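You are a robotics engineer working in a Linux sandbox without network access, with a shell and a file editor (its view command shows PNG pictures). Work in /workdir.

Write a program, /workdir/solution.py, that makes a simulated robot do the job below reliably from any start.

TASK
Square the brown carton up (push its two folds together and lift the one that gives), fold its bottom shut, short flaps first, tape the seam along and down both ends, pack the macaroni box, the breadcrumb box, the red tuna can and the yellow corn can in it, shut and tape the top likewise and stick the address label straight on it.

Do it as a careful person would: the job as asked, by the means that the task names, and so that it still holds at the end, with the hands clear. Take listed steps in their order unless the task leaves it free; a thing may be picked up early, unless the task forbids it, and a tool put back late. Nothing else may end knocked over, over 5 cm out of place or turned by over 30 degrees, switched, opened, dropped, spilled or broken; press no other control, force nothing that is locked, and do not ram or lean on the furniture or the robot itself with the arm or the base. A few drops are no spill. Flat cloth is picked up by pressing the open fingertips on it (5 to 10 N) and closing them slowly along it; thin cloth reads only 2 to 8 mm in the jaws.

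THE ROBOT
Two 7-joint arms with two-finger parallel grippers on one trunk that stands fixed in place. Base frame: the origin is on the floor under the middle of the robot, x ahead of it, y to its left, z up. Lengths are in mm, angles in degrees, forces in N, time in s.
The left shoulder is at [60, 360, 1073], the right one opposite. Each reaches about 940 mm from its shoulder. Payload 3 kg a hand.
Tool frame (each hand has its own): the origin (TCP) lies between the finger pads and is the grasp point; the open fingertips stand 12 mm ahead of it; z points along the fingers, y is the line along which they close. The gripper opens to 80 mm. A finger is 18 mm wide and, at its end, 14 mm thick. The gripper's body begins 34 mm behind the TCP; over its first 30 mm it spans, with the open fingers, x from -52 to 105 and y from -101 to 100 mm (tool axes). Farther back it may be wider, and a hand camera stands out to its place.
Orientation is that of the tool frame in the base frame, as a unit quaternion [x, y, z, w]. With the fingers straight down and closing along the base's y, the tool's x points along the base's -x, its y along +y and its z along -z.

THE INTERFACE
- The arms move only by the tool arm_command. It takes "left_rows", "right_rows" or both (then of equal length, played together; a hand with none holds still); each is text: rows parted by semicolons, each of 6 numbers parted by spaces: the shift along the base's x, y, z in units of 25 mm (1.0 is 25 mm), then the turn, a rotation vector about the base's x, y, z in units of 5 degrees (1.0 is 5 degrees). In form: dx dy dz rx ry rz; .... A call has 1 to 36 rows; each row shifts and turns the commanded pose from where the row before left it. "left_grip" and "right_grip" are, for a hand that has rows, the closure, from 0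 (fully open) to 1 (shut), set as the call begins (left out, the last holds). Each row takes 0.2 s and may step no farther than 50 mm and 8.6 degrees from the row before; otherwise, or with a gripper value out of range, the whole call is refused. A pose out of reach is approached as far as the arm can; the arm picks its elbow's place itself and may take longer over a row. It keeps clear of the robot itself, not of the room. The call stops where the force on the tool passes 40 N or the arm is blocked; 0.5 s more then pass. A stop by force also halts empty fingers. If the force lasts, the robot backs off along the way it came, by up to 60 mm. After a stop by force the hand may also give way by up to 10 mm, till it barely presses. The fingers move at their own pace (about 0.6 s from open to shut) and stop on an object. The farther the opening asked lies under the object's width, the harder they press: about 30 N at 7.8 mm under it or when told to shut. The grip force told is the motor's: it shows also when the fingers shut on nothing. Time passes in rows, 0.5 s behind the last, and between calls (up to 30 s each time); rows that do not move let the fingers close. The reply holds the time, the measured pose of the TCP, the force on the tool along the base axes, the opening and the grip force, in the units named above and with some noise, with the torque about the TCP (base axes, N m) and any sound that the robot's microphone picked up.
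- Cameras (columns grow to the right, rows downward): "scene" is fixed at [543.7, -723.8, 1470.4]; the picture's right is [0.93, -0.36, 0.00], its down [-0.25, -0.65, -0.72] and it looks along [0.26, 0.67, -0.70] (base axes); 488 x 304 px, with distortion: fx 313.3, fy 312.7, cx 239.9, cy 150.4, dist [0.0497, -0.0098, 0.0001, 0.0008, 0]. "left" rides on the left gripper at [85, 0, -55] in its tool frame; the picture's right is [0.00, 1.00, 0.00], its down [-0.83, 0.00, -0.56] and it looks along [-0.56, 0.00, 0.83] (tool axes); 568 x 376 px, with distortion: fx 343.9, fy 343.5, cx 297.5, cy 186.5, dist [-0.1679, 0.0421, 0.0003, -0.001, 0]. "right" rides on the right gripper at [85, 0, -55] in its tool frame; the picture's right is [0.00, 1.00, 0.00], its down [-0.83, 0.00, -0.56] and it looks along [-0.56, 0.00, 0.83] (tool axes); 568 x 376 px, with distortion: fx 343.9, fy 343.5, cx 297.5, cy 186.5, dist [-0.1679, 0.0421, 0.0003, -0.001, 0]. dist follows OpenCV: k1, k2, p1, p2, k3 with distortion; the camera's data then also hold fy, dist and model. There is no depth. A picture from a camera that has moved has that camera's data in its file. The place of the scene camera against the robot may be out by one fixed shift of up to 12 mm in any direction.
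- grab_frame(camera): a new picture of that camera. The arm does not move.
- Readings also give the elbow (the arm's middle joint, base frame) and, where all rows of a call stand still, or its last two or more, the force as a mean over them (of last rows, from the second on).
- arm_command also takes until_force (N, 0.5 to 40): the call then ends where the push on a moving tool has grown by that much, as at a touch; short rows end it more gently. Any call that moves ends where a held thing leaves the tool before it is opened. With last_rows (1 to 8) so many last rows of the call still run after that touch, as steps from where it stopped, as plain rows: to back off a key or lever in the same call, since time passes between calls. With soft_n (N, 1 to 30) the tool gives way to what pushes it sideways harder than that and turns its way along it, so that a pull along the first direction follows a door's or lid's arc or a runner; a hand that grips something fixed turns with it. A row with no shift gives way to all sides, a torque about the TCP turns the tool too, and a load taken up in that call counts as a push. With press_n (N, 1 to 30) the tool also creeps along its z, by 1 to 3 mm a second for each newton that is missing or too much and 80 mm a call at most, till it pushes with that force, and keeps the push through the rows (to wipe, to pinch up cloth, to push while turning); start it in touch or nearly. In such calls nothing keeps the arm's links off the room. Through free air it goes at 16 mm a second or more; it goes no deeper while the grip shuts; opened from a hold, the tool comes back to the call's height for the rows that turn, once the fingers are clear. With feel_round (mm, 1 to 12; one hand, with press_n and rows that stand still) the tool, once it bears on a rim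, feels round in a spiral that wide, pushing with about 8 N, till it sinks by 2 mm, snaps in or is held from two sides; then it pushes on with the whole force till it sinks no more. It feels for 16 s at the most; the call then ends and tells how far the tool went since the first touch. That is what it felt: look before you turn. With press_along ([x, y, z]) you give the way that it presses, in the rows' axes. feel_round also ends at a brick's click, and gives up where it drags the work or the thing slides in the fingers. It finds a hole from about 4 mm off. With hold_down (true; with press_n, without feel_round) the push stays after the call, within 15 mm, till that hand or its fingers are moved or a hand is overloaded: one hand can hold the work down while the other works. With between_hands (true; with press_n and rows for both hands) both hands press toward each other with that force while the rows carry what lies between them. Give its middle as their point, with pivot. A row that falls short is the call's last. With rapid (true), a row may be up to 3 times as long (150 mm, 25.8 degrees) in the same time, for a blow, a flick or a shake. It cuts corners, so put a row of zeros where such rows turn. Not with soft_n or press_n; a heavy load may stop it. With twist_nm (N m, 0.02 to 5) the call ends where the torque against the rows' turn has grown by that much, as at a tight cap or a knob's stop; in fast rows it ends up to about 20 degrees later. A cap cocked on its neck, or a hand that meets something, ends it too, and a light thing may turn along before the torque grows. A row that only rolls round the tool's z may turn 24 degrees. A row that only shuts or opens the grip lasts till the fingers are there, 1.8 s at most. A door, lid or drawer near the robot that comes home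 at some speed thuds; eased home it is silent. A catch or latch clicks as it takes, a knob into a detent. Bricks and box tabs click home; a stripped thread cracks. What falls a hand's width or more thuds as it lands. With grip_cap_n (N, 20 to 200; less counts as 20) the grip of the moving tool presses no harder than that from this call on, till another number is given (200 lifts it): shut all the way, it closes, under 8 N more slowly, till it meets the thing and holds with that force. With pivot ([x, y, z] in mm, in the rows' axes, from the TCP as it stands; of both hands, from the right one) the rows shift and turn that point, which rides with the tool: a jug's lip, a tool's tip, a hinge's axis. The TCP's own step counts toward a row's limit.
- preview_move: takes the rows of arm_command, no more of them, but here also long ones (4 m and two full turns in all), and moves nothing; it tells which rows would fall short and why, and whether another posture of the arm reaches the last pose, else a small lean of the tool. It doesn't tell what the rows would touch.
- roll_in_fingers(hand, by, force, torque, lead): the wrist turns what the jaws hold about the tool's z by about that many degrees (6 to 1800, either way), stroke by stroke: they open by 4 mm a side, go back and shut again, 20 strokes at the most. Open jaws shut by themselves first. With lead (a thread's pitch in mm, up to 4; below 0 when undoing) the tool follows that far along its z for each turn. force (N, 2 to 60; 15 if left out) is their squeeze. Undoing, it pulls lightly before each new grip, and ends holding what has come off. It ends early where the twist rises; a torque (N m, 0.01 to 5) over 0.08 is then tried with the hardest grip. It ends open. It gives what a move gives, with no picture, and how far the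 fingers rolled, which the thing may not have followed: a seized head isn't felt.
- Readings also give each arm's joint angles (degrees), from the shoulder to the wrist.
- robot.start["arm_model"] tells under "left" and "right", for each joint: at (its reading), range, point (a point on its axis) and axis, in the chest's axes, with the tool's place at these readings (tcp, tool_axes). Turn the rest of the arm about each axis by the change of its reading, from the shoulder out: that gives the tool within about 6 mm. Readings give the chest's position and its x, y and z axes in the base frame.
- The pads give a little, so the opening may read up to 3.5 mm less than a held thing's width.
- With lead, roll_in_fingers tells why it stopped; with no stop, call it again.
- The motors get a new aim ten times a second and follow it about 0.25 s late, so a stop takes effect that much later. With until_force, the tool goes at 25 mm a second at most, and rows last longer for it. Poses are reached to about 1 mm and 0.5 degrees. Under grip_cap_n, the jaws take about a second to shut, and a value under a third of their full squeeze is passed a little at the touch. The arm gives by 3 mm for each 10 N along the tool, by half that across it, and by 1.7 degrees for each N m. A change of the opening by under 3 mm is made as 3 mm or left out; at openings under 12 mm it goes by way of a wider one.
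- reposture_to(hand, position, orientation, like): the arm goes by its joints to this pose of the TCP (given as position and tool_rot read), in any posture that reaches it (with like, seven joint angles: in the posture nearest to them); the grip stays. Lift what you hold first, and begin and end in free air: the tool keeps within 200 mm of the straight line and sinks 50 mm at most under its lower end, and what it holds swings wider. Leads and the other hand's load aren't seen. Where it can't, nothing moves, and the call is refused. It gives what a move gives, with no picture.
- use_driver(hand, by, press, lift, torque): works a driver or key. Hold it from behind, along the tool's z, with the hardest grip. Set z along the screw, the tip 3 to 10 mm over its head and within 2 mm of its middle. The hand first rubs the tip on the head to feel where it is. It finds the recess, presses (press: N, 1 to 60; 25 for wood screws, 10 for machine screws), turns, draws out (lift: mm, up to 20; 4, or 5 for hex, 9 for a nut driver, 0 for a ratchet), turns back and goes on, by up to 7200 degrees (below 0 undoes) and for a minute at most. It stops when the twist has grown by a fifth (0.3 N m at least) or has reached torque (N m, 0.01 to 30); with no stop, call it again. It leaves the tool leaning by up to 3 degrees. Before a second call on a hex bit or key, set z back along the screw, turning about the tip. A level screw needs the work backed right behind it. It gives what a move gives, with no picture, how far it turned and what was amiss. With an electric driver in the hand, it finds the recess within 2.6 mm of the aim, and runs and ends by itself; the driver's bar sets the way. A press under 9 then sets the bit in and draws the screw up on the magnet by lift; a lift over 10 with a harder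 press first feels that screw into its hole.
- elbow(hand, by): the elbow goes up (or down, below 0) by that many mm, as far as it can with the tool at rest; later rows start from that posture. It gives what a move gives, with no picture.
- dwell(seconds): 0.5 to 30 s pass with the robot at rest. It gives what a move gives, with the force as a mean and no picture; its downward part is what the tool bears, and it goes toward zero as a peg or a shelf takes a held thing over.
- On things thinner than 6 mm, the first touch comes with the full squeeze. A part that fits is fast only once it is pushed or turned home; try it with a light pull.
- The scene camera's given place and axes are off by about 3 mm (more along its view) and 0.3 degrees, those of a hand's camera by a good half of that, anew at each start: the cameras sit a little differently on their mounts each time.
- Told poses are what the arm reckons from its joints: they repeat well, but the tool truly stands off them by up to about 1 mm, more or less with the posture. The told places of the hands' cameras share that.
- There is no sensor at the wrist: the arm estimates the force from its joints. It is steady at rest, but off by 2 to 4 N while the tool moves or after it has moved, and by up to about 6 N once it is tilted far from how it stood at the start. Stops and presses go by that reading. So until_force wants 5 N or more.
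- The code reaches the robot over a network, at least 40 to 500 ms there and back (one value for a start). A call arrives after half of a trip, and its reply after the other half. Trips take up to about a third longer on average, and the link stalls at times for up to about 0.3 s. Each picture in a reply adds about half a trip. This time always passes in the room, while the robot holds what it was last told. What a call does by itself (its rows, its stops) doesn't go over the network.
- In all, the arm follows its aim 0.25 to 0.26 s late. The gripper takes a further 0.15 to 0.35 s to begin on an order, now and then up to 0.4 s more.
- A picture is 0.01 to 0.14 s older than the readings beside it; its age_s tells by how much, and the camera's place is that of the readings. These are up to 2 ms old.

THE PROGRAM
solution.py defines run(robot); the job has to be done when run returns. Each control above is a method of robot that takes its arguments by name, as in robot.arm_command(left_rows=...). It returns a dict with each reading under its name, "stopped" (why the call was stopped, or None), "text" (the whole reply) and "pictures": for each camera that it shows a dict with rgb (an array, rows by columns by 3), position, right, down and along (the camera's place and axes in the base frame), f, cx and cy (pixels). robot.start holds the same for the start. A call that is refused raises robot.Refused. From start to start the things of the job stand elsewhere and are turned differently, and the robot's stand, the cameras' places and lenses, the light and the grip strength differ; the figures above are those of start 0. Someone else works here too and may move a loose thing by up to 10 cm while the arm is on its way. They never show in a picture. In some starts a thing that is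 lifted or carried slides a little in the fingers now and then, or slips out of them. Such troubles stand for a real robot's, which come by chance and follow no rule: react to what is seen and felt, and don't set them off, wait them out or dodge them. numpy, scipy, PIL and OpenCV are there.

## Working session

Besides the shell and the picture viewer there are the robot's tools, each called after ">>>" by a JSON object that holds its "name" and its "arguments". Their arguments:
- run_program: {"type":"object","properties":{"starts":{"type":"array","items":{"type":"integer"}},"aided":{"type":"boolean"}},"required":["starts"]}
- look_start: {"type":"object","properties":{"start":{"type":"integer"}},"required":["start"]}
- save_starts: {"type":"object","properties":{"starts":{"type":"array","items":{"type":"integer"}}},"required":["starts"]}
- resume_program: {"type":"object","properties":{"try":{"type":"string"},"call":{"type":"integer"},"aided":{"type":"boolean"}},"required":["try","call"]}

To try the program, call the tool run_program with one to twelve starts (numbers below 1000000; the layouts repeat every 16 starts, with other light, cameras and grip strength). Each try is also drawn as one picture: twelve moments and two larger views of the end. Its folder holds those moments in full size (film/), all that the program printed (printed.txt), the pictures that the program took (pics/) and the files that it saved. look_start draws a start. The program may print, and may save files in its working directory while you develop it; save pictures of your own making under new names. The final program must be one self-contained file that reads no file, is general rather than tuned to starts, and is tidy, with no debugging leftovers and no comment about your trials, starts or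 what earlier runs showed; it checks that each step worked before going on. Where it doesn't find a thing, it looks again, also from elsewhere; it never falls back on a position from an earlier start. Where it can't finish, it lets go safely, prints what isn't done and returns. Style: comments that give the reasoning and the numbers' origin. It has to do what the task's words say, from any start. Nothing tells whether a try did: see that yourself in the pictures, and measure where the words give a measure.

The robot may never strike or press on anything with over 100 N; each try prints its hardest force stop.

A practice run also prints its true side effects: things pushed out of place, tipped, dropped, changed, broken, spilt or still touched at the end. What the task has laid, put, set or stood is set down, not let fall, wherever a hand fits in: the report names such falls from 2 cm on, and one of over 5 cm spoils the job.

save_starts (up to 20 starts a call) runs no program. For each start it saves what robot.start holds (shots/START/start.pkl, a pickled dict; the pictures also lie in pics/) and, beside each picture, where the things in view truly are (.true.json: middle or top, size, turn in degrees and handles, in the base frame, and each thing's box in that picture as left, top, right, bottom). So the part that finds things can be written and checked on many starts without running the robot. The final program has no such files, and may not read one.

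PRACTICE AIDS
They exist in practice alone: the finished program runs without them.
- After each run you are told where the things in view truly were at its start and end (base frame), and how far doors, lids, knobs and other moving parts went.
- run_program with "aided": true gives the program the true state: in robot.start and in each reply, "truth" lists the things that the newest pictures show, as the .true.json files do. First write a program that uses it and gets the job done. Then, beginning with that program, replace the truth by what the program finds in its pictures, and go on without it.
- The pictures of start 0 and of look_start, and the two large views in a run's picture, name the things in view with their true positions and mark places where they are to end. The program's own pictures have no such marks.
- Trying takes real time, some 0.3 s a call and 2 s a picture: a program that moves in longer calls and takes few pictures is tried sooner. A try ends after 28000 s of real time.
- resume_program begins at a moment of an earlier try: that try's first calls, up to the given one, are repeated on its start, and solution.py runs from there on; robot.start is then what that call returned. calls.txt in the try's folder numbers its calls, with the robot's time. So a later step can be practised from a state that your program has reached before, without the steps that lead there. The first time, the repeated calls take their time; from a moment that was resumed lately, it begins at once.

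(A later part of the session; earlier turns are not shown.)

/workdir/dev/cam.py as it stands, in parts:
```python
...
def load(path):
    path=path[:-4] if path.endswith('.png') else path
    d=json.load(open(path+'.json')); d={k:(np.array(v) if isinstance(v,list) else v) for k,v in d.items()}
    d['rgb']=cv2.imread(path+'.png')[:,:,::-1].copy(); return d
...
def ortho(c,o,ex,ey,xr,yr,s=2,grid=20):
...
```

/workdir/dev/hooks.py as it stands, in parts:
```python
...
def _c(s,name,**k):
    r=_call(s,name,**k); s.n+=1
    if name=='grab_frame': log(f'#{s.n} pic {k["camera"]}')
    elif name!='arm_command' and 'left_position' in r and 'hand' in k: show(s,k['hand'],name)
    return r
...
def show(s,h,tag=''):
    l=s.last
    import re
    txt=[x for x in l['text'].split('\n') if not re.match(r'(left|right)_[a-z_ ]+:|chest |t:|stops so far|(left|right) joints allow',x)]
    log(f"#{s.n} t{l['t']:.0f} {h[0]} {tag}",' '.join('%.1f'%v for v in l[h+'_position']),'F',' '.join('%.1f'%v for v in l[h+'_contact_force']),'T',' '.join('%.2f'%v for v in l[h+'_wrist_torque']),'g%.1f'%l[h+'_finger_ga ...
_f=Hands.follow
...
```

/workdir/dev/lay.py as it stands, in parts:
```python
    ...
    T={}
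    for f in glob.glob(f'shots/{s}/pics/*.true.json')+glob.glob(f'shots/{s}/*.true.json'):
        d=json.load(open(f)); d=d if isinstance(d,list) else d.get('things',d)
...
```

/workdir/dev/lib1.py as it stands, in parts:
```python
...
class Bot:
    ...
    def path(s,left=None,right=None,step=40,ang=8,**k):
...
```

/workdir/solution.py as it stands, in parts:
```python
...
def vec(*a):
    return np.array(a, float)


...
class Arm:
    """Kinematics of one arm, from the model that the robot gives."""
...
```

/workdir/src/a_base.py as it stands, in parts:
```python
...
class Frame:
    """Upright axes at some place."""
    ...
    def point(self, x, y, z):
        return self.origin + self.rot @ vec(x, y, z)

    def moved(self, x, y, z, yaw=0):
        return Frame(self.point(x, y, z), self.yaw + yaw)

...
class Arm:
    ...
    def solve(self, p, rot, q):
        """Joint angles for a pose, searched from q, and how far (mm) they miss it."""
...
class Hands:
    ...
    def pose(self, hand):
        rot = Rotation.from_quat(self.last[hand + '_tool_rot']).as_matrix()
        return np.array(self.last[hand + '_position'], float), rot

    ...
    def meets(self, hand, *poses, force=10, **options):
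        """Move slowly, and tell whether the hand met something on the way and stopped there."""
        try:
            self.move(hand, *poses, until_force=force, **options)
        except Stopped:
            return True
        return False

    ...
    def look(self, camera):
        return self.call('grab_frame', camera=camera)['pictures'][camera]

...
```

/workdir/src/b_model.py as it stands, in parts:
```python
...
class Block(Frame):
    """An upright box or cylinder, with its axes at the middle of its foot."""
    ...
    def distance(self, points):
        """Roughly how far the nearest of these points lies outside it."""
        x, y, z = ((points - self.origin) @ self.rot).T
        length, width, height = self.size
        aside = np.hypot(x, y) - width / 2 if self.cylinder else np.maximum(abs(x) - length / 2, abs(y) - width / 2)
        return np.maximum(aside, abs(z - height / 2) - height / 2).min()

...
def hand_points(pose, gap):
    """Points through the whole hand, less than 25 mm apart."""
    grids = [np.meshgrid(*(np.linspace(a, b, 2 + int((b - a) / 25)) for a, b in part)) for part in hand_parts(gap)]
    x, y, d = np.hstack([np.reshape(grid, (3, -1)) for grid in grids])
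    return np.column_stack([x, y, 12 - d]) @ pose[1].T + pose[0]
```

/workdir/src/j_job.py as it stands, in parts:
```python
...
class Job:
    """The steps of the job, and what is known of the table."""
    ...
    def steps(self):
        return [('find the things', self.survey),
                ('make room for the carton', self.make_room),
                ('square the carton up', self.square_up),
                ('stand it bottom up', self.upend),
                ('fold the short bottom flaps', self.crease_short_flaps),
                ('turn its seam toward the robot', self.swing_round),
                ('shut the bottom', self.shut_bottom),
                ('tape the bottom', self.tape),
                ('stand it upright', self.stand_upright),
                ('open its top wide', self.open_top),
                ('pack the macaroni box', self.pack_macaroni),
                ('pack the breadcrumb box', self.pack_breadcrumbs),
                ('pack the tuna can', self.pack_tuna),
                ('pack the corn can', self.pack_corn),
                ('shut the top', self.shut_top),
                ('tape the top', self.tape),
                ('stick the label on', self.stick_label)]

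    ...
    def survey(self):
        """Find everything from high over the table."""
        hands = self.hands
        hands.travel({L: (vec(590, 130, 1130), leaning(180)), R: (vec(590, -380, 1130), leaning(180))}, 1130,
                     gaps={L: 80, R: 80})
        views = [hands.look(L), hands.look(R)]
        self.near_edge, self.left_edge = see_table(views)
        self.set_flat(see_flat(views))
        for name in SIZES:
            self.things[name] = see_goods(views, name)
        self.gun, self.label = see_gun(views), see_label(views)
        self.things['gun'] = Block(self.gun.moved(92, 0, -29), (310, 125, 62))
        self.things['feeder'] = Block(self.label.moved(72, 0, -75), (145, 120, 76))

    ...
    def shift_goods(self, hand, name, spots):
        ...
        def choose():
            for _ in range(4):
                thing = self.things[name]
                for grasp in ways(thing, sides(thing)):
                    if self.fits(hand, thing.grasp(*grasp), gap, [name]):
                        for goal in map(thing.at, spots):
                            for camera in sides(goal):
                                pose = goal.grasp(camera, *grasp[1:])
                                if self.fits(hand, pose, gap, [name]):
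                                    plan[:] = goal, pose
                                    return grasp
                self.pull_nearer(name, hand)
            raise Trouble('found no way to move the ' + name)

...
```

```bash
            return from_side(carton, L, -70, WIDTH / 2 + out - 20, high + up, 40, yaw=40)

        # The open right fingers keep both short flaps down until the left long flap is over them.
        hands.travel({L: from_side(carton, L, -45, 175, 60, 15), R: from_side(carton, R, 0, 3, 130, 55)},
                     carton.origin[2] + 150, gaps={L: 80, R: 80})
        hands.follow({L: [push(L, -45, spread, 15)], R: [from_side(carton, R, 0, 3, 55, 55)]})
        hands.move(R, from_side(carton, R, 0, 3, -13, 55), step=10)
        hands.move(L, *(push(L, -45, angle) for angle in range(spread + 2, 53, 5)), step=8)
        hands.move(R, from_side(carton, R, 0, 12, 40, 55), from_side(carton, R, 0, 22, 120, 55), step=20)
        hands.move(L, *(push(L, -45, angle) for angle in range(55, 101, 5)), step=8)
        hands.move(R, from_side(carton, R, 70, 170, 130, 30), push(R, 70, spread, 15), gap=0)
        hands.move(R, *(push(R, 70, angle) for angle in [*range(spread + 2, 95, 5), 95]), step=10)
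        hands.move(L, *(push(L, -45, angle) for angle in range(90, 44, -9)), push(L, -45, 45, 25), step=15)
        hands.move(L, hold(45, 30), gap=62)
        hands.move(L, *(hold(angle) for angle in range(45, 91, 5)), hold(90, -12), step=8)
        hands.move(R, from_side(carton, R, 70, 26, 30, 36), from_side(carton, R, 70, 120, 80, 30), step=20)

    # Taping

    def tape(self):
        """Run the gun up the far end, along the seam and down the near end, while the left hand holds."""
        hands = self.hands
        self.check_carton('shut', [R])
        carton = self.carton

        def on_handle(up):
            return self.gun.point(48, 0, up), leaning(self.gun.yaw + 180)

        def roller(x, up, tilt):
            """The gun's roller (12 mm in radius) over the seam, with the handle tilted up from the level
            toward the robot. As the gun is held, the roller is at (-188, -34, 0) in the tool's axes."""
            rot = carton.rot @ turn(Y, tilt - 90) @ leaning(90, 90)
            return carton.point(x, 0, up) - rot @ vec(-188, -34, 0), rot

        def roll(*stages, **options):
            hands.move(R, *(roller(*stage) for stage in stages), **options)

        over = carton.origin[2] + 250
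        hands.travel({R: self.view(self.gun.point(80, 0, 0), self.gun.yaw, 30, 300)}, over - 100, gaps={R: 80})
        self.gun = see_gun([hands.look(R)], self.gun)
        hands.travel({R: on_handle(40)}, TABLE + 150, gaps={R: 60})
        if hands.meets(R, on_handle(0)) or not 18 < hands.grip(R, 0) < 26:
            raise Trouble('missed the tape gun')
        hands.move(R, on_handle(150), step=25)
        hands.travel({R: roller(150, 40, 80)}, over)
        roll((140, -60, 86))
        hands.heard = ''
        roll((125, -60, 86), (113, -60, 86), step=5)
        roll((113, 3, 86), *((110 + 3 * cosd(a), 3 + 8 * sind(a), 86) for a in (30, 60, 90)), (70, 10.5, 80), step=6)
        # The tape now holds the far end, and the left hand makes way for the gun.
        hands.move(L, from_side(carton, L, -70, 0, 30, 40, yaw=40), from_side(carton, L, -50, 60, 30, 22),
                   from_side(carton, L, -10, 55, 20, 22), gap=80)
        hands.move(L, from_side(carton, L, -10, 55, -8, 22), step=6)
        roll((-20, 10.5, 70), (-106, 11, 50), step=12)
        roll(*((-112 - 11 * sind(a), 2 + 11 * cosd(a), 50 - a / 6) for a in (20, 45, 70, 90)),
             (-123, -8, 30), (-120, -15, 25), (-120, -65, 25), step=6, swing=4)
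        roll((-150, -65, 25), (-205, -55, 45), (-205, 100, 60), step=20)
        heard = hands.heard
        hands.travel({R: on_handle(20)}, over)
        hands.meets(R, on_handle(0), force=7)
        hands.grip(R, 60)
        hands.shift(R, 150 * Z)
        hands.move(L, from_side(carton, L, -10, 60, 30, 22), from_side(carton, L, -10, 130, 60, 22))
        if 'snap' not in heard:
            raise Trouble('the tape was not heard to tear off')

    def stand_upright(self):
        self.check_carton('shut')
        half = vec(LENGTH / 2 + CARD, WIDTH / 2 + CARD, (UPENDED_RIM + CARD - TABLE) / 2)
        between = self.work.moved(-25, 0, 0)
        self.quarter_turn(self.carton.moved(0, 0, TABLE - UPENDED_RIM), half, (-30, 60), -55, between)
        self.quarter_turn(between, half[::-1], (3, 42), -90, self.work)
        self.carton = self.work.moved(0, 0, UPRIGHT_RIM - TABLE)

    # Packing

    def open_top(self):
        self.check_carton('open')
        self.spread_long_flaps(85)

    def measure_open_carton(self):
        self.check_carton('wide')
        self.things['carton'] = Block(self.carton.moved(0, 0, -WALL - CARD), (LENGTH + 10, WIDTH + 8, WALL + FLAP))
        for up in (15, 30, 45):
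            self.things['flaps %d' % up] = Block(self.carton.moved(0, 0, up - 8), (LENGTH, WIDTH + 2.4 * up, 20))

    def take(self, hand, name, lean, depth, along, aside=0):
        """Pick a thing up the way that it has to be held inside the carton."""
        def choose():
            thing = self.things[name]
            cameras = range(0, 360, 15) if thing.cylinder else (thing.yaw, thing.yaw + 180)
            for roll in (0, -4, 4, -8, 8):
                for camera in sorted(cameras, key=lambda camera: abs(wrapped(camera + 90 * SIDE[hand]))):
                    grasp = camera, lean, roll, depth, along
                    if self.fits(hand, thing.grasp(*grasp), SIZES[name][1] + 16, [name], aside):
                        return grasp
            raise Trouble('found no way to take the ' + name)

        self.pick(hand, name, choose, UPRIGHT_RIM + 150, aside)
        del self.things[name]

    def inside(self, hand, lean, y):
        """Poses in the carton, by the fingertips' x and height and by their roll toward its far end."""
        return lambda x, up, roll=0: self.carton.tip((x, y, up), -90 * SIDE[hand], lean, SIDE[hand] * roll)

    def enter(self, hand, at):
        """The hand's body is only 18 mm shorter than the carton, so it goes in rolled, one end after the
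        other, each well clear of its flap's edge."""
        self.hands.travel({hand: at(14, 125, 12)}, UPRIGHT_RIM + 150)
        self.hands.move(hand, at(14, 70, 12), step=20)
        if self.hands.meets(hand, at(14, 45, 12), at(3, 35, 12), at(3, 5, 12), at(0, -10, 0)):
            raise Trouble('the hand did not get into the carton')

    def leave(self, hand, at):
        self.hands.move(hand, at(0, -10), at(0, 60), at(0, 130), step=15)

    def pack_macaroni(self):
        """The hand only reaches the carton's middle, and its camera needs it to lean. Rolled, it stands
        the box on an edge farther along, so that it comes to lie on the inner flap; the opening fingers
        then push it to the far end."""
        hands = self.hands
        self.measure_open_carton()
        self.take(R, MACARONI, 33, 12, 15)
        at = self.inside(R, 33, 30)
        self.enter(R, at)
        hands.meets(R, at(12, -40, 12), at(23, -58, 22), at(24, -65, 22), force=12)
        hands.grip(R, 80)
        hands.move(R, at(20, -45, 18), at(0, -40, 0), step=8)
        hands.move(R, at(-10, -48, -8), gap=0, step=4)
        hands.meets(R, at(-10, -66, -8), at(0, -68, 0), force=12)
        hands.grip(R, 80)
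        hands.grip(R, 60)
        self.leave(R, at)

    def pack_breadcrumbs(self):
        hands = self.hands
        self.measure_open_carton()
        self.take(R, BREADCRUMBS, 33, 11, 22)
        at = self.inside(R, 33, 30)
        self.enter(R, at)
        hands.meets(R, at(-3, -77), force=12)
        hands.grip(R, 62)
        self.leave(R, at)

    def pack_can(self, name, lean, y):
        """The cans go on the breadcrumb box; lower down, the hand could not set them side by side."""
        hands = self.hands
        self.measure_open_carton()
        self.take(L, name, lean, 12, 0, aside=35)
        at = self.inside(L, lean, y - 5 * sind(lean))
        self.enter(L, at)
        hands.meets(L, at(-3, SIZES[BREADCRUMBS][2] + SIZES[name][2] - WALL - 12), force=12)
        hands.grip(L, 68)
        self.leave(L, at)

    def pack_tuna(self):
        self.pack_can(TUNA, 28, -27)

    def pack_corn(self):
        self.pack_can(CORN, 0, 37)

    def shut_top(self):
        """The goods now weigh the carton down, so one hand can crease the short flaps in turn."""
        hands = self.hands
        self.measure_open_carton()

        def push(end, angle, off=CARD):
            out, up = on_flap(angle, 60, off)
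            roll = np.interp(angle, [0, 45], [-10, 0]) if end > 0 else 0      # adds to the reach
            return self.carton.tip((end * (LENGTH / 2 + out + 14), -5, up - CARD), 90, 35, roll, edge=-1)

        self.travel_alone(R, shifted(push(1, 0, 12), 40 * Z), UPRIGHT_RIM + 150, gap=0)
        for end in (1, -1):
            hands.move(R, shifted(push(end, 0, 12), 40 * Z), push(end, 0, 12))
            hands.move(R, *(push(end, angle) for angle in range(0, 111, 5)), step=10)
            hands.wait(15)
            hands.move(R, *(push(end, angle, 10) for angle in range(100, 30, -12)), shifted(push(end, 30, 10), 45 * Z))
        self.check_carton('spread')
        self.shut_long_flaps(-57)

    # The label

    def stick_label(self):
        """Pinch the label's free end, peel it off, and lay it along the seam on the left half of the top."""
        hands = self.hands
        self.check_carton('shut')
        top = self.carton.moved(0, 35, CARD)

        def pinch(frame, x, up):
            """The jaws one over the other, pointing 42 degrees down: the body then clears the table."""
            return frame.tip((x, 0, up), 90, 0, -48)

        def swung(angle, radius):
            """Round the label's far edge, which touches first and stays put."""
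            return pinch(top, LABEL[0] / 2 - radius * cosd(angle), radius * sind(angle))

        def dab(x, up):
            return from_side(top, R, x, 0, up, 38)

        self.travel_alone(L, self.view(self.label.point(50, 0, 0), self.label.yaw, 25, 260), UPRIGHT_RIM + 120, gap=80)
        self.label = see_label([hands.look(L)], self.label)
        hands.travel({L: pinch(self.label, -20, 10)}, UPRIGHT_RIM + 100, gaps={L: 40})
        hands.move(L, pinch(self.label, 15, 2), step=10)
        # The pinch tilts the stiff free end into line with the fingers, so the hand rises as they shut.
        hands.grip(L, 18)
        hands.move(L, pinch(self.label, 16, 14), step=4)
        hands.grip(L, 0)
        hands.move(L, pinch(self.label, 15, 18), pinch(self.label, -5, 42), step=6)
        hands.move(L, pinch(self.label, -85, 100), step=10)
        hands.travel({L: swung(52, 115)}, UPRIGHT_RIM + 130)
        hands.move(L, swung(52, 104), swung(40, 103.5), swung(25, 102.5), swung(11, 99), step=5)
        hands.travel({R: dab(40, 25)}, UPRIGHT_RIM + 120, gaps={R: 0})
        hands.move(R, dab(40, -5), step=6)
        hands.grip(L, 12)
        hands.move(L, backed(hands.aim[L], 30), step=3)
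        hands.move(L, backed(hands.aim[L], 90))
        for last, x in ((40, 0), (0, -40)):
            hands.move(R, dab(last, 40), dab(x, 40))
            hands.move(R, dab(x, -5), step=8)
        hands.move(R, dab(-40, 40))
        self.check_carton('shut')
E
cat > dev/stubs.py <<'E'

# ---- truth in place of sight
TRUTH={}
_look=Hands.look
def _lk(s,cam):
    p=_look(s,cam)
    for t in s.last.get('truth',[]): TRUTH[t['name']]=t
    truth(s,*TKEYS)
    return p
Hands.look=_lk
TKEYS=['carton',' box',' can']
TN={MACARONI:'macaroni box',BREADCRUMBS:'breadcrumb box',TUNA:'red tuna can',CORN:'yellow corn can'}
def t_table(views): return 548., TRUTH['label feeder']['centre'][1]+110 if 'label feeder' in TRUTH else 200
def t_flat(views,guess=None):
    t=TRUTH['brown carton']; return Frame((t['centre'][0],t['centre'][1],TABLE),t['yaw']+90).moved(0,-75,0)
def t_goods(views,name,guess=None):
    t=TRUTH[TN[name]]; return Block(Frame(vec(*t['centre'])-Z*SIZES[name][2]/2,t['yaw']),SIZES[name],name in CANS)
def t_gun(views,guess=None):
    t=TRUTH['red tape gun']; return Frame(t['centre'],t['yaw']).moved(-90.5,-18,0)
def t_label(views,guess=None):
    t=TRUTH['address label']; return Frame(t['centre'],t['yaw']+90).moved(-57,0,0)
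def t_carton(views,guess,flaps):
    g=lambda n: np.array(TRUTH[n]['centre'],float)
    t=TRUTH['brown carton']; f=g('brown carton')
    yaw=guess.yaw+wrapped(t['yaw']-guess.yaw,180); n=heading(yaw+90); n=n*np.sign(n@(guess.origin-f))
    c=f+76.7*n
    if 'brown carton back wall' in TRUTH and np.linalg.norm(g('brown carton back wall')-f-153.4*n)<15: c=(f+g('brown carton back wall'))/2
    return Frame((c[0],c[1],guess.origin[2]),yaw)
for _n in ('table','flat','goods','gun','label','carton'):
    if 'see_'+_n not in globals(): globals()['see_'+_n]=globals()['t_'+_n]

def play(robot,until=None):
    job=Job(robot); first=0
    if _CK:
        first,state,tr=restore(job.hands); job.__dict__.update(_pk.loads(state)); TRUTH.update(tr)
    for i,(name,step) in enumerate(job.steps()):
        if i<first: continue
        log('STEP',i,name)
        try: step()
        except Exception as e:
            import traceback; log(traceback.format_exc()[-900:]); print('FAILED',name,e); break
        mark(job.hands,'s%d'%(i+1),(i+1,_pk.dumps({k:v for k,v in job.__dict__.items() if k!='hands'}),TRUTH))
        if i==until: break
    return job
E
python3 - <<'E'
import json
for s in (11,7,13):
  for f in ('scene','right'):
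    d=json.load(open(f'/workdir/shots/{s}/pics/000_{f}.true.json')); d=d if isinstance(d,list) else d['things']
    for t in d:
        if 'gun' in t['name'] or 'label' in t['name']: print(s,t)
E
```

```text
11 {'name': 'address label', 'centre': [848.0, 145.0, 825.0], 'size': [76.0, 114.0, 0.0], 'yaw': -90.0, 'tilt': 0, 'foot_top_z': [824.0, 826.0], 'box': [157, 102, 180, 133]}
11 {'name': 'red tape gun', 'centre': [747.0, -496.0, 779.0], 'size': [307.0, 125.0, 58.0], 'yaw': 10.0, 'tilt': 0, 'foot_top_z': [750.0, 808.0], 'handles': [[658.0, -530.0, 779.0]], 'box': [307, 80, 348, 154]}
11 {'name': 'label feeder', 'centre': [874.0, 145.0, 787.0], 'size': [120.0, 118.0, 75.0], 'yaw': -90.0, 'tilt': 0, 'foot_top_z': [750.0, 825.0], 'box': [152, 95, 188, 129]}
11 {'name': 'address label', 'centre': [848.0, 145.0, 825.0], 'size': [76.0, 114.0, 0.0], 'yaw': -90.0, 'tilt': 0, 'foot_top_z': [824.0, 826.0], 'box': [566, 287, 599, 329]}
11 {'name': 'red tape gun', 'centre': [747.0, -496.0, 779.0], 'size': [307.0, 125.0, 58.0], 'yaw': 10.0, 'tilt': 0, 'foot_top_z': [750.0, 808.0], 'handles': [[658.0, -530.0, 779.0]], 'box': [7, 92, 177, 286]}
11 {'name': 'label feeder', 'centre': [874.0, 145.0, 787.0], 'size': [120.0, 118.0, 75.0], 'yaw': -90.0, 'tilt': 0, 'foot_top_z': [750.0, 825.0], 'box': [519, 250, 601, 341]}
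7 {'name': 'address label', 'centre': [839.0, -7.0, 825.0], 'size': [76.0, 114.0, 0.0], 'yaw': -85.0, 'tilt': 0, 'foot_top_z': [824.0, 826.0], 'box': [154, 30, 204, 68]}
7 {'name': 'label feeder', 'centre': [865.0, -5.0, 787.0], 'size': [120.0, 118.0, 75.0], 'yaw': -85.0, 'tilt': 0, 'foot_top_z': [750.0, 825.0], 'box': [158, 23, 217, 82]}
7 {'name': 'red tape gun', 'centre': [751.0, -632.0, 779.0], 'size': [307.0, 125.0, 58.0], 'yaw': 17.0, 'tilt': 0, 'foot_top_z': [750.0, 808.0], 'handles': [[667.0, -676.0, 779.0]], 'box': [281, 202, 371, 306]}
7 {'name': 'address label', 'centre': [839.0, -7.0, 825.0], 'size': [76.0, 114.0, 0.0], 'yaw': -85.0, 'tilt': 0, 'foot_top_z': [824.0, 826.0], 'box': [537, 327, 590, 362]}
7 {'name': 'label feeder', 'centre': [865.0, -5.0, 787.0], 'size': [120.0, 118.0, 75.0], 'yaw': -85.0, 'tilt': 0, 'foot_top_z': [750.0, 825.0], 'box': [495, 297, 595, 371]}
7 {'name': 'red tape gun', 'centre': [751.0, -632.0, 779.0], 'size': [307.0, 125.0, 58.0], 'yaw': 17.0, 'tilt': 0, 'foot_top_z': [750.0, 808.0], 'handles': [[667.0, -676.0, 779.0]], 'box': [31, 208, 189, 375]}
13 {'name': 'address label', 'centre': [902.0, 76.0, 825.0], 'size': [76.0, 114.0, 0.0], 'yaw': -109.0, 'tilt': 0, 'foot_top_z': [824.0, 826.0], 'box': [191, 48, 233, 73]}
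13 {'name': 'red tape gun', 'centre': [742.0, -518.0, 779.0], 'size': [307.0, 125.0, 58.0], 'yaw': 9.0, 'tilt': 0, 'foot_top_z': [750.0, 808.0], 'handles': [[652.0, -549.0, 779.0]], 'box': [245, 218, 352, 307]}
13 {'name': 'label feeder', 'centre': [927.0, 68.0, 787.0], 'size': [120.0, 118.0, 75.0], 'yaw': -109.0, 'tilt': 0, 'foot_top_z': [750.0, 825.0], 'box': [197, 42, 243, 92]}
13 {'name': 'address label', 'centre': [902.0, 76.0, 825.0], 'size': [76.0, 114.0, 0.0], 'yaw': -109.0, 'tilt': 0, 'foot_top_z': [824.0, 826.0], 'box': [521, 271, 600, 327]}
13 {'name': 'red tape gun', 'centre': [742.0, -518.0, 779.0], 'size': [307.0, 125.0, 58.0], 'yaw': 9.0, 'tilt': 0, 'foot_top_z': [750.0, 808.0], 'handles': [[652.0, -549.0, 779.0]], 'box': [102, 92, 231, 302]}
13 {'name': 'label feeder', 'centre': [927.0, 68.0, 787.0], 'size': [120.0, 118.0, 75.0], 'yaw': -109.0, 'tilt': 0, 'foot_top_z': [750.0, 825.0], 'box': [490, 249, 596, 338]}
```

```bash
cd /workdir && sed -i "s/return Frame(t\['centre'\],t\['yaw'\]).moved(-90.5,-18,0)/return Frame(t['handles'][0],t['yaw'])/" dev/stubs.py && sed -i "s/self.gun.moved(92, 0, -29), (310, 125, 62)/self.gun.moved(93, 18, -29), (307, 125, 58)/" src/j_job.py && python3 - <<'E'
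s=open('/workdir/dev/b').read()
s=s.replace("+open('/workdir/dev/hooks.py').read()","+open('/workdir/dev/hooks.py').read()+open('/workdir/dev/stubs.py').read()")
open('/workdir/dev/b','w').write(s)
E
cat > dev/dry.py <<'E'
"""kinematic dry run of the job over layouts: reach and clearance"""
import sys,glob,json,pickle,os
os.chdir('/workdir')
src=''.join(open(f).read()+'\n' for f in sorted(glob.glob('src/[a-y]*.py')))
exec(src)
np.set_printoptions(precision=0,suppress=True,linewidth=200)
from scipy.spatial import cKDTree
TN={MACARONI:'macaroni box',BREADCRUMBS:'breadcrumb box',TUNA:'red tuna can',CORN:'yellow corn can'}
EDGE=[255,91,250,335,36,150,235,70,320,200,135,235,55,175,195,135]
def layout(s):
    if os.path.exists('dev/layouts.json'): return json.load(open('dev/layouts.json'))[str(s)]
    T={}
    for f in glob.glob(f'shots/{s}/pics/*.true.json'):
        d=json.load(open(f)); d=d if isinstance(d,list) else d.get('things',d)
        for t in d: T[t['name']]=t
    T.setdefault('brown carton',{'centre':[723,{4:-322,9:-215,14:-218}.get(s,0),752],'yaw':-90})
    y=T['brown carton']['centre'][1]
    T.setdefault('address label',{'centre':[848,y+270,825],'yaw':-90})
    T.setdefault('red tape gun',{'handles':[[658,y-405,779]],'yaw':10})
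    return T
class Fake:
    def __init__(s,start):
        s.start=start; s.arms={h:Arm(start,h) for h in (L,R)}; s.q={h:s.arms[h].at.copy() for h in (L,R)}
        s.p={h:(np.array(start[h+'_position']),Rotation.from_quat(start[h+'_tool_rot']).as_matrix()) for h in (L,R)}
        s.g={L:80,R:80}; s.t=0; s.notes={}; s.job=None; s.calls=0; s.pics=0
    def note(s,k,v,extra=''):
        f=sys._getframe(); names=[]
        while f:
            if 'self' in f.f_locals and isinstance(f.f_locals['self'],Job) and not f.f_code.co_name.startswith('<'): names.append('%s:%d'%(f.f_code.co_name,f.f_lineno))
            f=f.f_back
        k=(names[-1].split(':')[0]+'/'+names[0] if names else '',k)
        if k not in s.notes or v<s.notes[k][0]: s.notes[k]=(v,extra)
    def reply(s,stop=None):
        r={'stopped':stop,'text':'heard: snap rip','t':s.t,'pictures':{L:None,R:None}}; s.calls+=1
        for h in (L,R):
            r[h+'_position']=s.p[h][0]; r[h+'_tool_rot']=Rotation.from_matrix(s.p[h][1]).as_quat(); r[h+'_finger_gap']=s.g[h]; r[h+'_joint angles']=s.q[h]; r[h+'_contact_force']=[0,0,0]
        return r
    def grab_frame(s,camera): s.pics+=1; return s.reply()
    def dwell(s,seconds): s.t+=seconds; return s.reply()
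    def arm_command(s,**k):
        rows={h:[np.array(r.split(),float) for r in k[h+'_rows'].split(';')] for h in (L,R) if h+'_rows' in k}
        s.t+=0.9
        for h in rows:
            if h+'_grip' in k:
                s.g[h]=80*(1-k[h+'_grip'])
                if s.g[h]==0:
                    s.g[h]=3
                    for n,t in s.job.things.items():
                        if n in SIZES and np.linalg.norm(t.point(0,0,t.size[2])-s.p[h][0])<32: s.g[h]=t.size[1]
                    if np.linalg.norm(s.job.gun.point(48,0,0)-s.p[h][0])<20: s.g[h]=22
        for i in range(len(next(iter(rows.values())))):
            s.t+=max(0.2,max(np.linalg.norm(rows[h][i][:3]) for h in rows)) if 'until_force' in k else 0.2
            for h in rows:
                r=rows[h][i]; assert np.linalg.norm(r[:3])<=2 and np.linalg.norm(r[3:])*5<=8.6
                s.p[h]=(s.p[h][0]+r[:3]*25,Rotation.from_rotvec(np.radians(r[3:]*5)).as_matrix()@s.p[h][1])
                q=s.q[h].copy(); q[2]*=0.9
                s.q[h],e=s.arms[h].solve(*s.p[h],q)
                if e>1: s.note('IK '+h,-e,'%s q%s'%(s.p[h][0],s.q[h]))
                P=hand_points(s.p[h],s.g[h])
                for n,t in s.job.things.items():
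                    if n=='carton' or n.startswith('flaps'): continue
                    if np.linalg.norm(t.point(0,0,t.size[2])-s.p[h][0])<(60 if n in SIZES else 110) and (n in SIZES or (n,h) in (('gun',R),('feeder',L)) and s.step in('tape the bottom','tape the top','stick the label on')): continue
                    if n=='gun' and s.g[h]==22: continue
                    d=t.distance(P)
                    if d<4: s.note('%s near %s'%(h,n),d,'%s'%s.p[h][0])
            if np.linalg.norm(s.p[L][0]-s.p[R][0])<300:
                d=cKDTree(hand_points(s.p[L],s.g[L])).query(hand_points(s.p[R],s.g[R]))[0].min()
                if d<20: s.note('hands',d,'%s %s'%(s.p[L][0],s.p[R][0]))
        if k.get('until_force')==6: s.p[R]=(s.p[R][0]+Z*12,s.p[R][1]); return s.reply('touch')
        return s.reply()
for s in map(int,sys.argv[1:] or range(16)):
    T=layout(s)
    def see_table(v): return 548.,EDGE[s]
    def see_flat(v,g=None):
        t=T['brown carton']; return g or Frame((t['centre'][0],t['centre'][1],TABLE),t['yaw']+90).moved(0,-75,0)
    def see_goods(v,n,g=None):
        t=T[TN[n]]; return g or Block(Frame(vec(*t['centre'])-Z*SIZES[n][2]/2,t['yaw']),SIZES[n],n in CANS)
    def see_gun(v,g=None): t=T['red tape gun']; return g or Frame(t['handles'][0],t['yaw'])
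    def see_label(v,g=None): t=T['address label']; return g or Frame(t['centre'],t['yaw']+90).moved(-57,0,0)
    def see_carton(v,g,f): return g
    f=Fake(pickle.load(open(f'shots/{s}/start.pkl','rb'))); job=f.job=Job(f); acts=[]
    def wrap(n):
        o=getattr(job,n)
        def w(*a,**k):
            r=o(*a,**k); acts.append('%s %s'%(n[:4],a[1][:4] if n=='pick' else a[0][:4])+(' %s'%np.array(r) if r else ' >%s'%job.things[a[0]].origin[:2])); return r
        setattr(job,n,w)
    wrap('pick'); wrap('pull_nearer')
    for name,step in job.steps():
        f.step=name
        try: step()
        except Trouble as e: print('  FAILED',name,e); break
    print('layout',s,'t%.0f'%f.t,f.calls,f.pics,'work',job.work.origin[:2],'; '.join(acts))
    for k,(v,x) in f.notes.items(): print('    ',*k,'%.0f'%v,x)
E
time python3 dev/dry.py 11 3 4
```

```text
layout 11 t752 289 48 work [ 668. -125.] pick brea [325.  35.   5.  16.]; pull maca >[ 871. -144.]; pick maca [342.  24.   0.  19.]; pick maca [90. 33.  0. 12. 15.]; pick brea [90. 33.  0. 11. 22.]; pick tuna [270  28   0  12   0]; pick corn [270   0   0  12   0]
     make_room/pick:454 IK right -17 [901. -93. 814.] q[  25.   82.  -16.   30.   -0.   49. -137.]
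     make_room/pick:455 IK right -32 [914. -97. 782.] q[  24.   85.  -16.   30.   -0.   45. -137.]
     make_room/pick:456 IK right -29 [914. -97. 802.] q[  24.   83.  -16.   30.   -0.   47. -137.]
     make_room/set_down:464 IK right -1 [887. -88. 900.] q[  26.   75.  -16.   30.   -0.   57. -138.]
     square_up/square_up:592 right near gun 4 [ 668. -401.  775.]
     square_up/square_up:594 right near gun 4 [ 668. -401.  771.]
     shut_bottom/shut_long_flaps:733 hands 12 [623. -75. 978.] [ 668. -128.  929.]
     shut_bottom/shut_long_flaps:734 hands 4 [623. -79. 975.] [ 668. -137.  982.]
     shut_bottom/shut_long_flaps:735 hands 6 [623. -97. 949.] [ 668. -147. 1062.]
     stand_upright/quarter_turn:641 right near macaroni box -0 [ 710. -214.  833.]
     stand_upright/quarter_turn:642 right near macaroni box -0 [ 710. -223.  833.]
     shut_top/shut_long_flaps:733 hands 12 [623. -75. 905.] [ 668. -128.  856.]
     shut_top/shut_long_flaps:734 hands 4 [623. -79. 903.] [ 668. -137.  909.]
     shut_top/shut_long_flaps:735 hands 6 [623. -97. 877.] [ 668. -147.  989.]
     stick_label/travel_alone:424 IK left -12 [806. 145. 993.] q[14. 63.  3. 30. -0. 95. 16.]
     stick_label/stick_label:927 IK left -12 [806. 145. 993.] q[14. 63.  3. 30. -0. 95. 16.]
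     stick_label/stick_label:937 hands 8 [619. -90. 885.] [708. -94. 897.]
     stick_label/stick_label:938 hands 8 [619. -90. 885.] [708. -94. 872.]
     stick_label/stick_label:939 hands 8 [619. -90. 885.] [708. -94. 867.]
     stick_label/stick_label:940 hands 7 [606. -90. 897.] [708. -94. 867.]
     stick_label/stick_label:943 hands 10 [530. -90. 965.] [628. -94. 912.]
     stick_label/stick_label:944 hands 8 [530. -90. 965.] [628. -94. 905.]
     stick_label/stick_label:945 hands 10 [530. -90. 965.] [628. -94. 912.]
     stick_label/look_at_carton:410 hands 6 [ 530.  -78. 1035.] [ 617. -114. 1035.]
layout 3 t769 302 52 work [668. -25.] pull brea >[ 865. -211.]; pull brea >[ 830. -246.]; pick brea [-89.   0.   0.  16.]; pull maca >[847.  -9.]; pick maca [79. 35. -5. 19.]; pick maca [90. 33.  0. 12. 15.]; pick brea [90. 33.  0. 11. 22.]; pick tuna [285  28   0  12   0]; pick corn [270   0   0  12   0]
     make_room/pull_nearer:523 right near gun -5 [ 855. -216.  796.]
     make_room/travel_alone:424 IK right -64 [ 928. -194.  900.] q[ 11.  72.  -0.  30.   0.  71. -80.]
     make_room/pick:454 IK right -66 [ 928. -194.  815.] q[ 11.  78.  -0.  30.   0.  65. -80.]
     make_room/pick:455 IK right -69 [ 928. -194.  780.] q[ 11.  81.  -0.  30.   0.  62. -80.]
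     make_room/pick:456 IK right -67 [ 928. -194.  800.] q[ 11.  79.  -0.  30.   0.  64. -80.]
     make_room/set_down:464 IK right -64 [ 928. -194.  900.] q[ 11.  72.  -0.  30.   0.  71. -80.]
     square_up/square_up:592 right near gun 4 [ 668. -301.  775.]
     square_up/square_up:594 right near gun 4 [ 668. -301.  771.]
     crease_short_flaps/look_at_carton:410 IK left -5 [ 689.  143. 1097.] q[ 160.  -34. -152.   88.   59.   88.  115.]
     shut_bottom/shut_long_flaps:733 hands 12 [623.  25. 978.] [668. -28. 929.]
     shut_bottom/shut_long_flaps:734 hands 4 [623.  21. 975.] [668. -37. 982.]
     shut_bottom/shut_long_flaps:735 hands 6 [623.   3. 949.] [ 668.  -47. 1062.]
     shut_bottom/shut_long_flaps:740 IK left -1 [596. -22. 933.] q[ 160.  -50. -111.  123.   49.  -29.   92.]
     stand_upright/quarter_turn:641 right near macaroni box -0 [ 710. -114.  833.]
     stand_upright/quarter_turn:642 right near macaroni box -0 [ 710. -123.  833.]
     pack_tuna/pick:455 left near feeder 3 [688. 279. 787.]
     pack_tuna/enter:834 IK left -42 [680. -49. 990.] q[ 160.  -41. -124.  104.  -12.   28.  115.]
     pack_tuna/enter:835 IK left -50 [680. -49. 935.] q[ 160.  -47. -125.  105.  -18.   24.  115.]
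     pack_tuna/enter:836 IK left -58 [669. -49. 870.] q[ 160.  -55. -127.  106.  -23.   19.  115.]
     pack_tuna/pack_can:877 IK left -60 [665. -49. 824.] q[ 160.  -63. -126.  100.  -22.   29.  115.]
     pack_tuna/pack_can:878 IK left -60 [665. -49. 824.] q[ 160.  -63. -126.  100.  -22.   29.  115.]
     pack_tuna/leave:840 IK left -59 [666. -49. 834.] q[ 160.  -61. -126.  100.  -21.   29.  115.]
     pack_corn/look_at_carton:410 IK left -41 [ 668.  -49. 1024.] q[ 160.  -38. -123.  100.   -3.   42.  115.]
     pack_corn/pick:454 IK left -9 [588. 251. 827.] q[ 160.  -26. -151.  129.  -22.   31.  115.]
     pack_corn/pick:455 IK left -19 [588. 251. 792.] q[ 160.  -31. -152.  127.  -24.   28.  115.]
     pack_corn/pick:456 IK left -14 [588. 251. 812.] q[ 160.  -28. -151.  128.  -23.   30.  115.]
     pack_corn/enter:834 IK left -103 [680.  12. 991.] q[ 160.  -27. -131.  107.  -18.   43.  115.]
     pack_corn/enter:835 IK left -113 [680.  12. 936.] q[ 160.  -33. -132.  108.  -21.   39.  115.]
     pack_corn/enter:836 IK left -125 [669.  12. 871.] q[ 160.  -39. -134.  109.  -25.   34.  115.]
     pack_corn/pack_can:877 IK left -122 [665.  12. 829.] q[ 160.  -49. -132.  101.  -28.   45.  115.]
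     pack_corn/pack_can:878 IK left -122 [665.  12. 829.] q[ 160.  -49. -132.  101.  -28.   45.  115.]
     pack_corn/leave:840 IK left -120 [667.  12. 843.] q[ 160.  -48. -132.  102.  -27.   45.  115.]
     shut_top/look_at_carton:410 IK left -93 [ 668.   12. 1024.] q[ 160.  -27. -128.  100.  -14.   58.  115.]
     shut_top/shut_long_flaps:733 hands 12 [623.  25. 905.] [668. -28. 856.]
     shut_top/shut_long_flaps:734 hands 4 [623.  21. 903.] [668. -37. 909.]
     shut_top/shut_long_flaps:735 hands 6 [623.   3. 877.] [668. -47. 989.]
     shut_top/shut_long_flaps:740 IK left -19 [596. -22. 860.] q[ 160.  -59. -116.  123.   35.  -29.   97.]
     tape/tape:776 IK left -10 [596. -22. 899.] q[ 160.  -54. -113.  124.   41.  -29.   96.]
     stick_label/travel_alone:424 IK left -8 [806. 245. 993.] q[160. -77. -91.  46. -76. 105.  28.]
     stick_label/stick_label:927 IK left -8 [806. 245. 993.] q[160. -77. -91.  46. -76. 105.  28.]
     stick_label/stick_label:937 hands 8 [619.  10. 885.] [708.   6. 897.]
     stick_label/stick_label:938 hands 8 [619.  10. 885.] [708.   6. 872.]
     stick_label/stick_label:939 hands 8 [619.  10. 885.] [708.   6. 867.]
     stick_label/stick_label:940 hands 7 [606.  10. 897.] [708.   6. 867.]
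     stick_label/stick_label:943 hands 10 [530.  10. 965.] [628.   6. 912.]
     stick_label/stick_label:944 hands 8 [530.  10. 965.] [628.   6. 905.]
     stick_label/stick_label:945 hands 10 [530.  10. 965.] [628.   6. 912.]
     stick_label/look_at_carton:410 hands 6 [ 530.   22. 1035.] [ 617.  -14. 1035.]
  FAILED pack the corn can found no way to take the corn can
layout 4 t533 215 36 work [ 668. -180.] pick tuna [ 0. 24.  0. 18.]; pick corn [90.  0.  0. 20.]; pick brea [355.  24.  -5.  16.]; pick maca [38. 35. -5. 19.]; pick maca [90. 33.  0. 12. 15.]; pick brea [90. 33.  0. 11. 22.]; pick tuna [330  28   0  12   0]
     make_room/set_down:465 right near macaroni box 4 [ 829. -332.  779.]
     make_room/set_down:466 right near macaroni box 4 [ 829. -332.  779.]
     square_up/square_up:594 left near corn can 2 [660. -75. 763.]
     square_up/square_up:597 left near corn can 2 [660. -75. 763.]
     crease_short_flaps/look_at_carton:410 IK left -8 [ 689.  -12. 1097.] q[ 33.  38. -26.  82.  90.  95. 115.]
     shut_bottom/shut_long_flaps:733 hands 12 [ 623. -130.  978.] [ 668. -183.  929.]
     shut_bottom/shut_long_flaps:734 hands 4 [ 623. -134.  975.] [ 668. -192.  982.]
     shut_bottom/shut_long_flaps:735 hands 6 [ 623. -152.  949.] [ 668. -202. 1062.]
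     tape/tape:770 IK right -3 [ 719. -651. 1177.] q[-31.  48.  12.  30.   1. 107. -21.]
     tape/tape:784 IK right -1 [ 705. -719. 1177.] q[-28.  48.  -4.  30.   3. 102. -40.]
     stand_upright/quarter_turn:641 left near feeder -2 [710. -91. 833.]
     stand_upright/quarter_turn:641 right near macaroni box -0 [ 710. -269.  833.]
     stand_upright/quarter_turn:642 left near feeder -2 [710. -82. 833.]
     stand_upright/quarter_turn:642 right near macaroni box -0 [ 710. -278.  833.]
real	0m18.265s
user	0m17.962s
sys	0m0.128s
```

```bash
cd /workdir && cat > /tmp/t.py <<'E'
import sys,json; sys.path.insert(0,'dev')
from cam import *
ims=[]
for s,cam in ((11,'scene'),(11,'right'),(13,'right'),(0,'right')):
    c=load(f'shots/{s}/pics/000_{cam}.png')
    try:
        d=json.load(open(f'shots/{s}/pics/000_{cam}.true.json')); d=d if isinstance(d,list) else d['things']
        t=[t for t in d if 'gun' in t['name']][0]
    except Exception as e: continue
    a=np.radians(t['yaw']); h=t['handles'][0]
    ims.append(ortho(c,[h[0],h[1],805],[np.cos(a),np.sin(a),0],[-np.sin(a),np.cos(a),0],(-90,290),(-80,110),s=1.8))
cv2.imwrite('/tmp/m.png',np.vstack(ims))
E
python3 /tmp/t.py; ls runs/00[3-9]*/pics | head -60 | tr '\n' ' '
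```

```text
runs/003_start11/pics: 000_left.json 000_left.png 000_right.json 000_right.png 000_scene.json 000_scene.png 004_left.json 004_left.png 006_left.json 006_left.png 010_left.json 010_left.png 013_left.json 013_left.png 018_right.json 018_right.png 020_right.json 020_right.png 023_right.json 023_right.png 024_scene.json 024_scene.png  runs/004_start11/pics: 000_left.json 000_left.png 000_right.json 000_right.png 000_scene.json 000_scene.png 003_right.json 003_right.png 010_right.json 010_right.png 013_right.json 013_right.png 016_left.json 016_left.png 018_left.json 018_left.png 020_left.json 020_left.png 022_left.json 022_left.png 028_left.json 028_left.png 033_left.json 033_left.png 034_right.json 034_right.png 035_scene.json 035_scene.png  runs/005_start11/pics: 000_left.json 000_left.png 000_right.json 000_right.png 000_scene.json 
```

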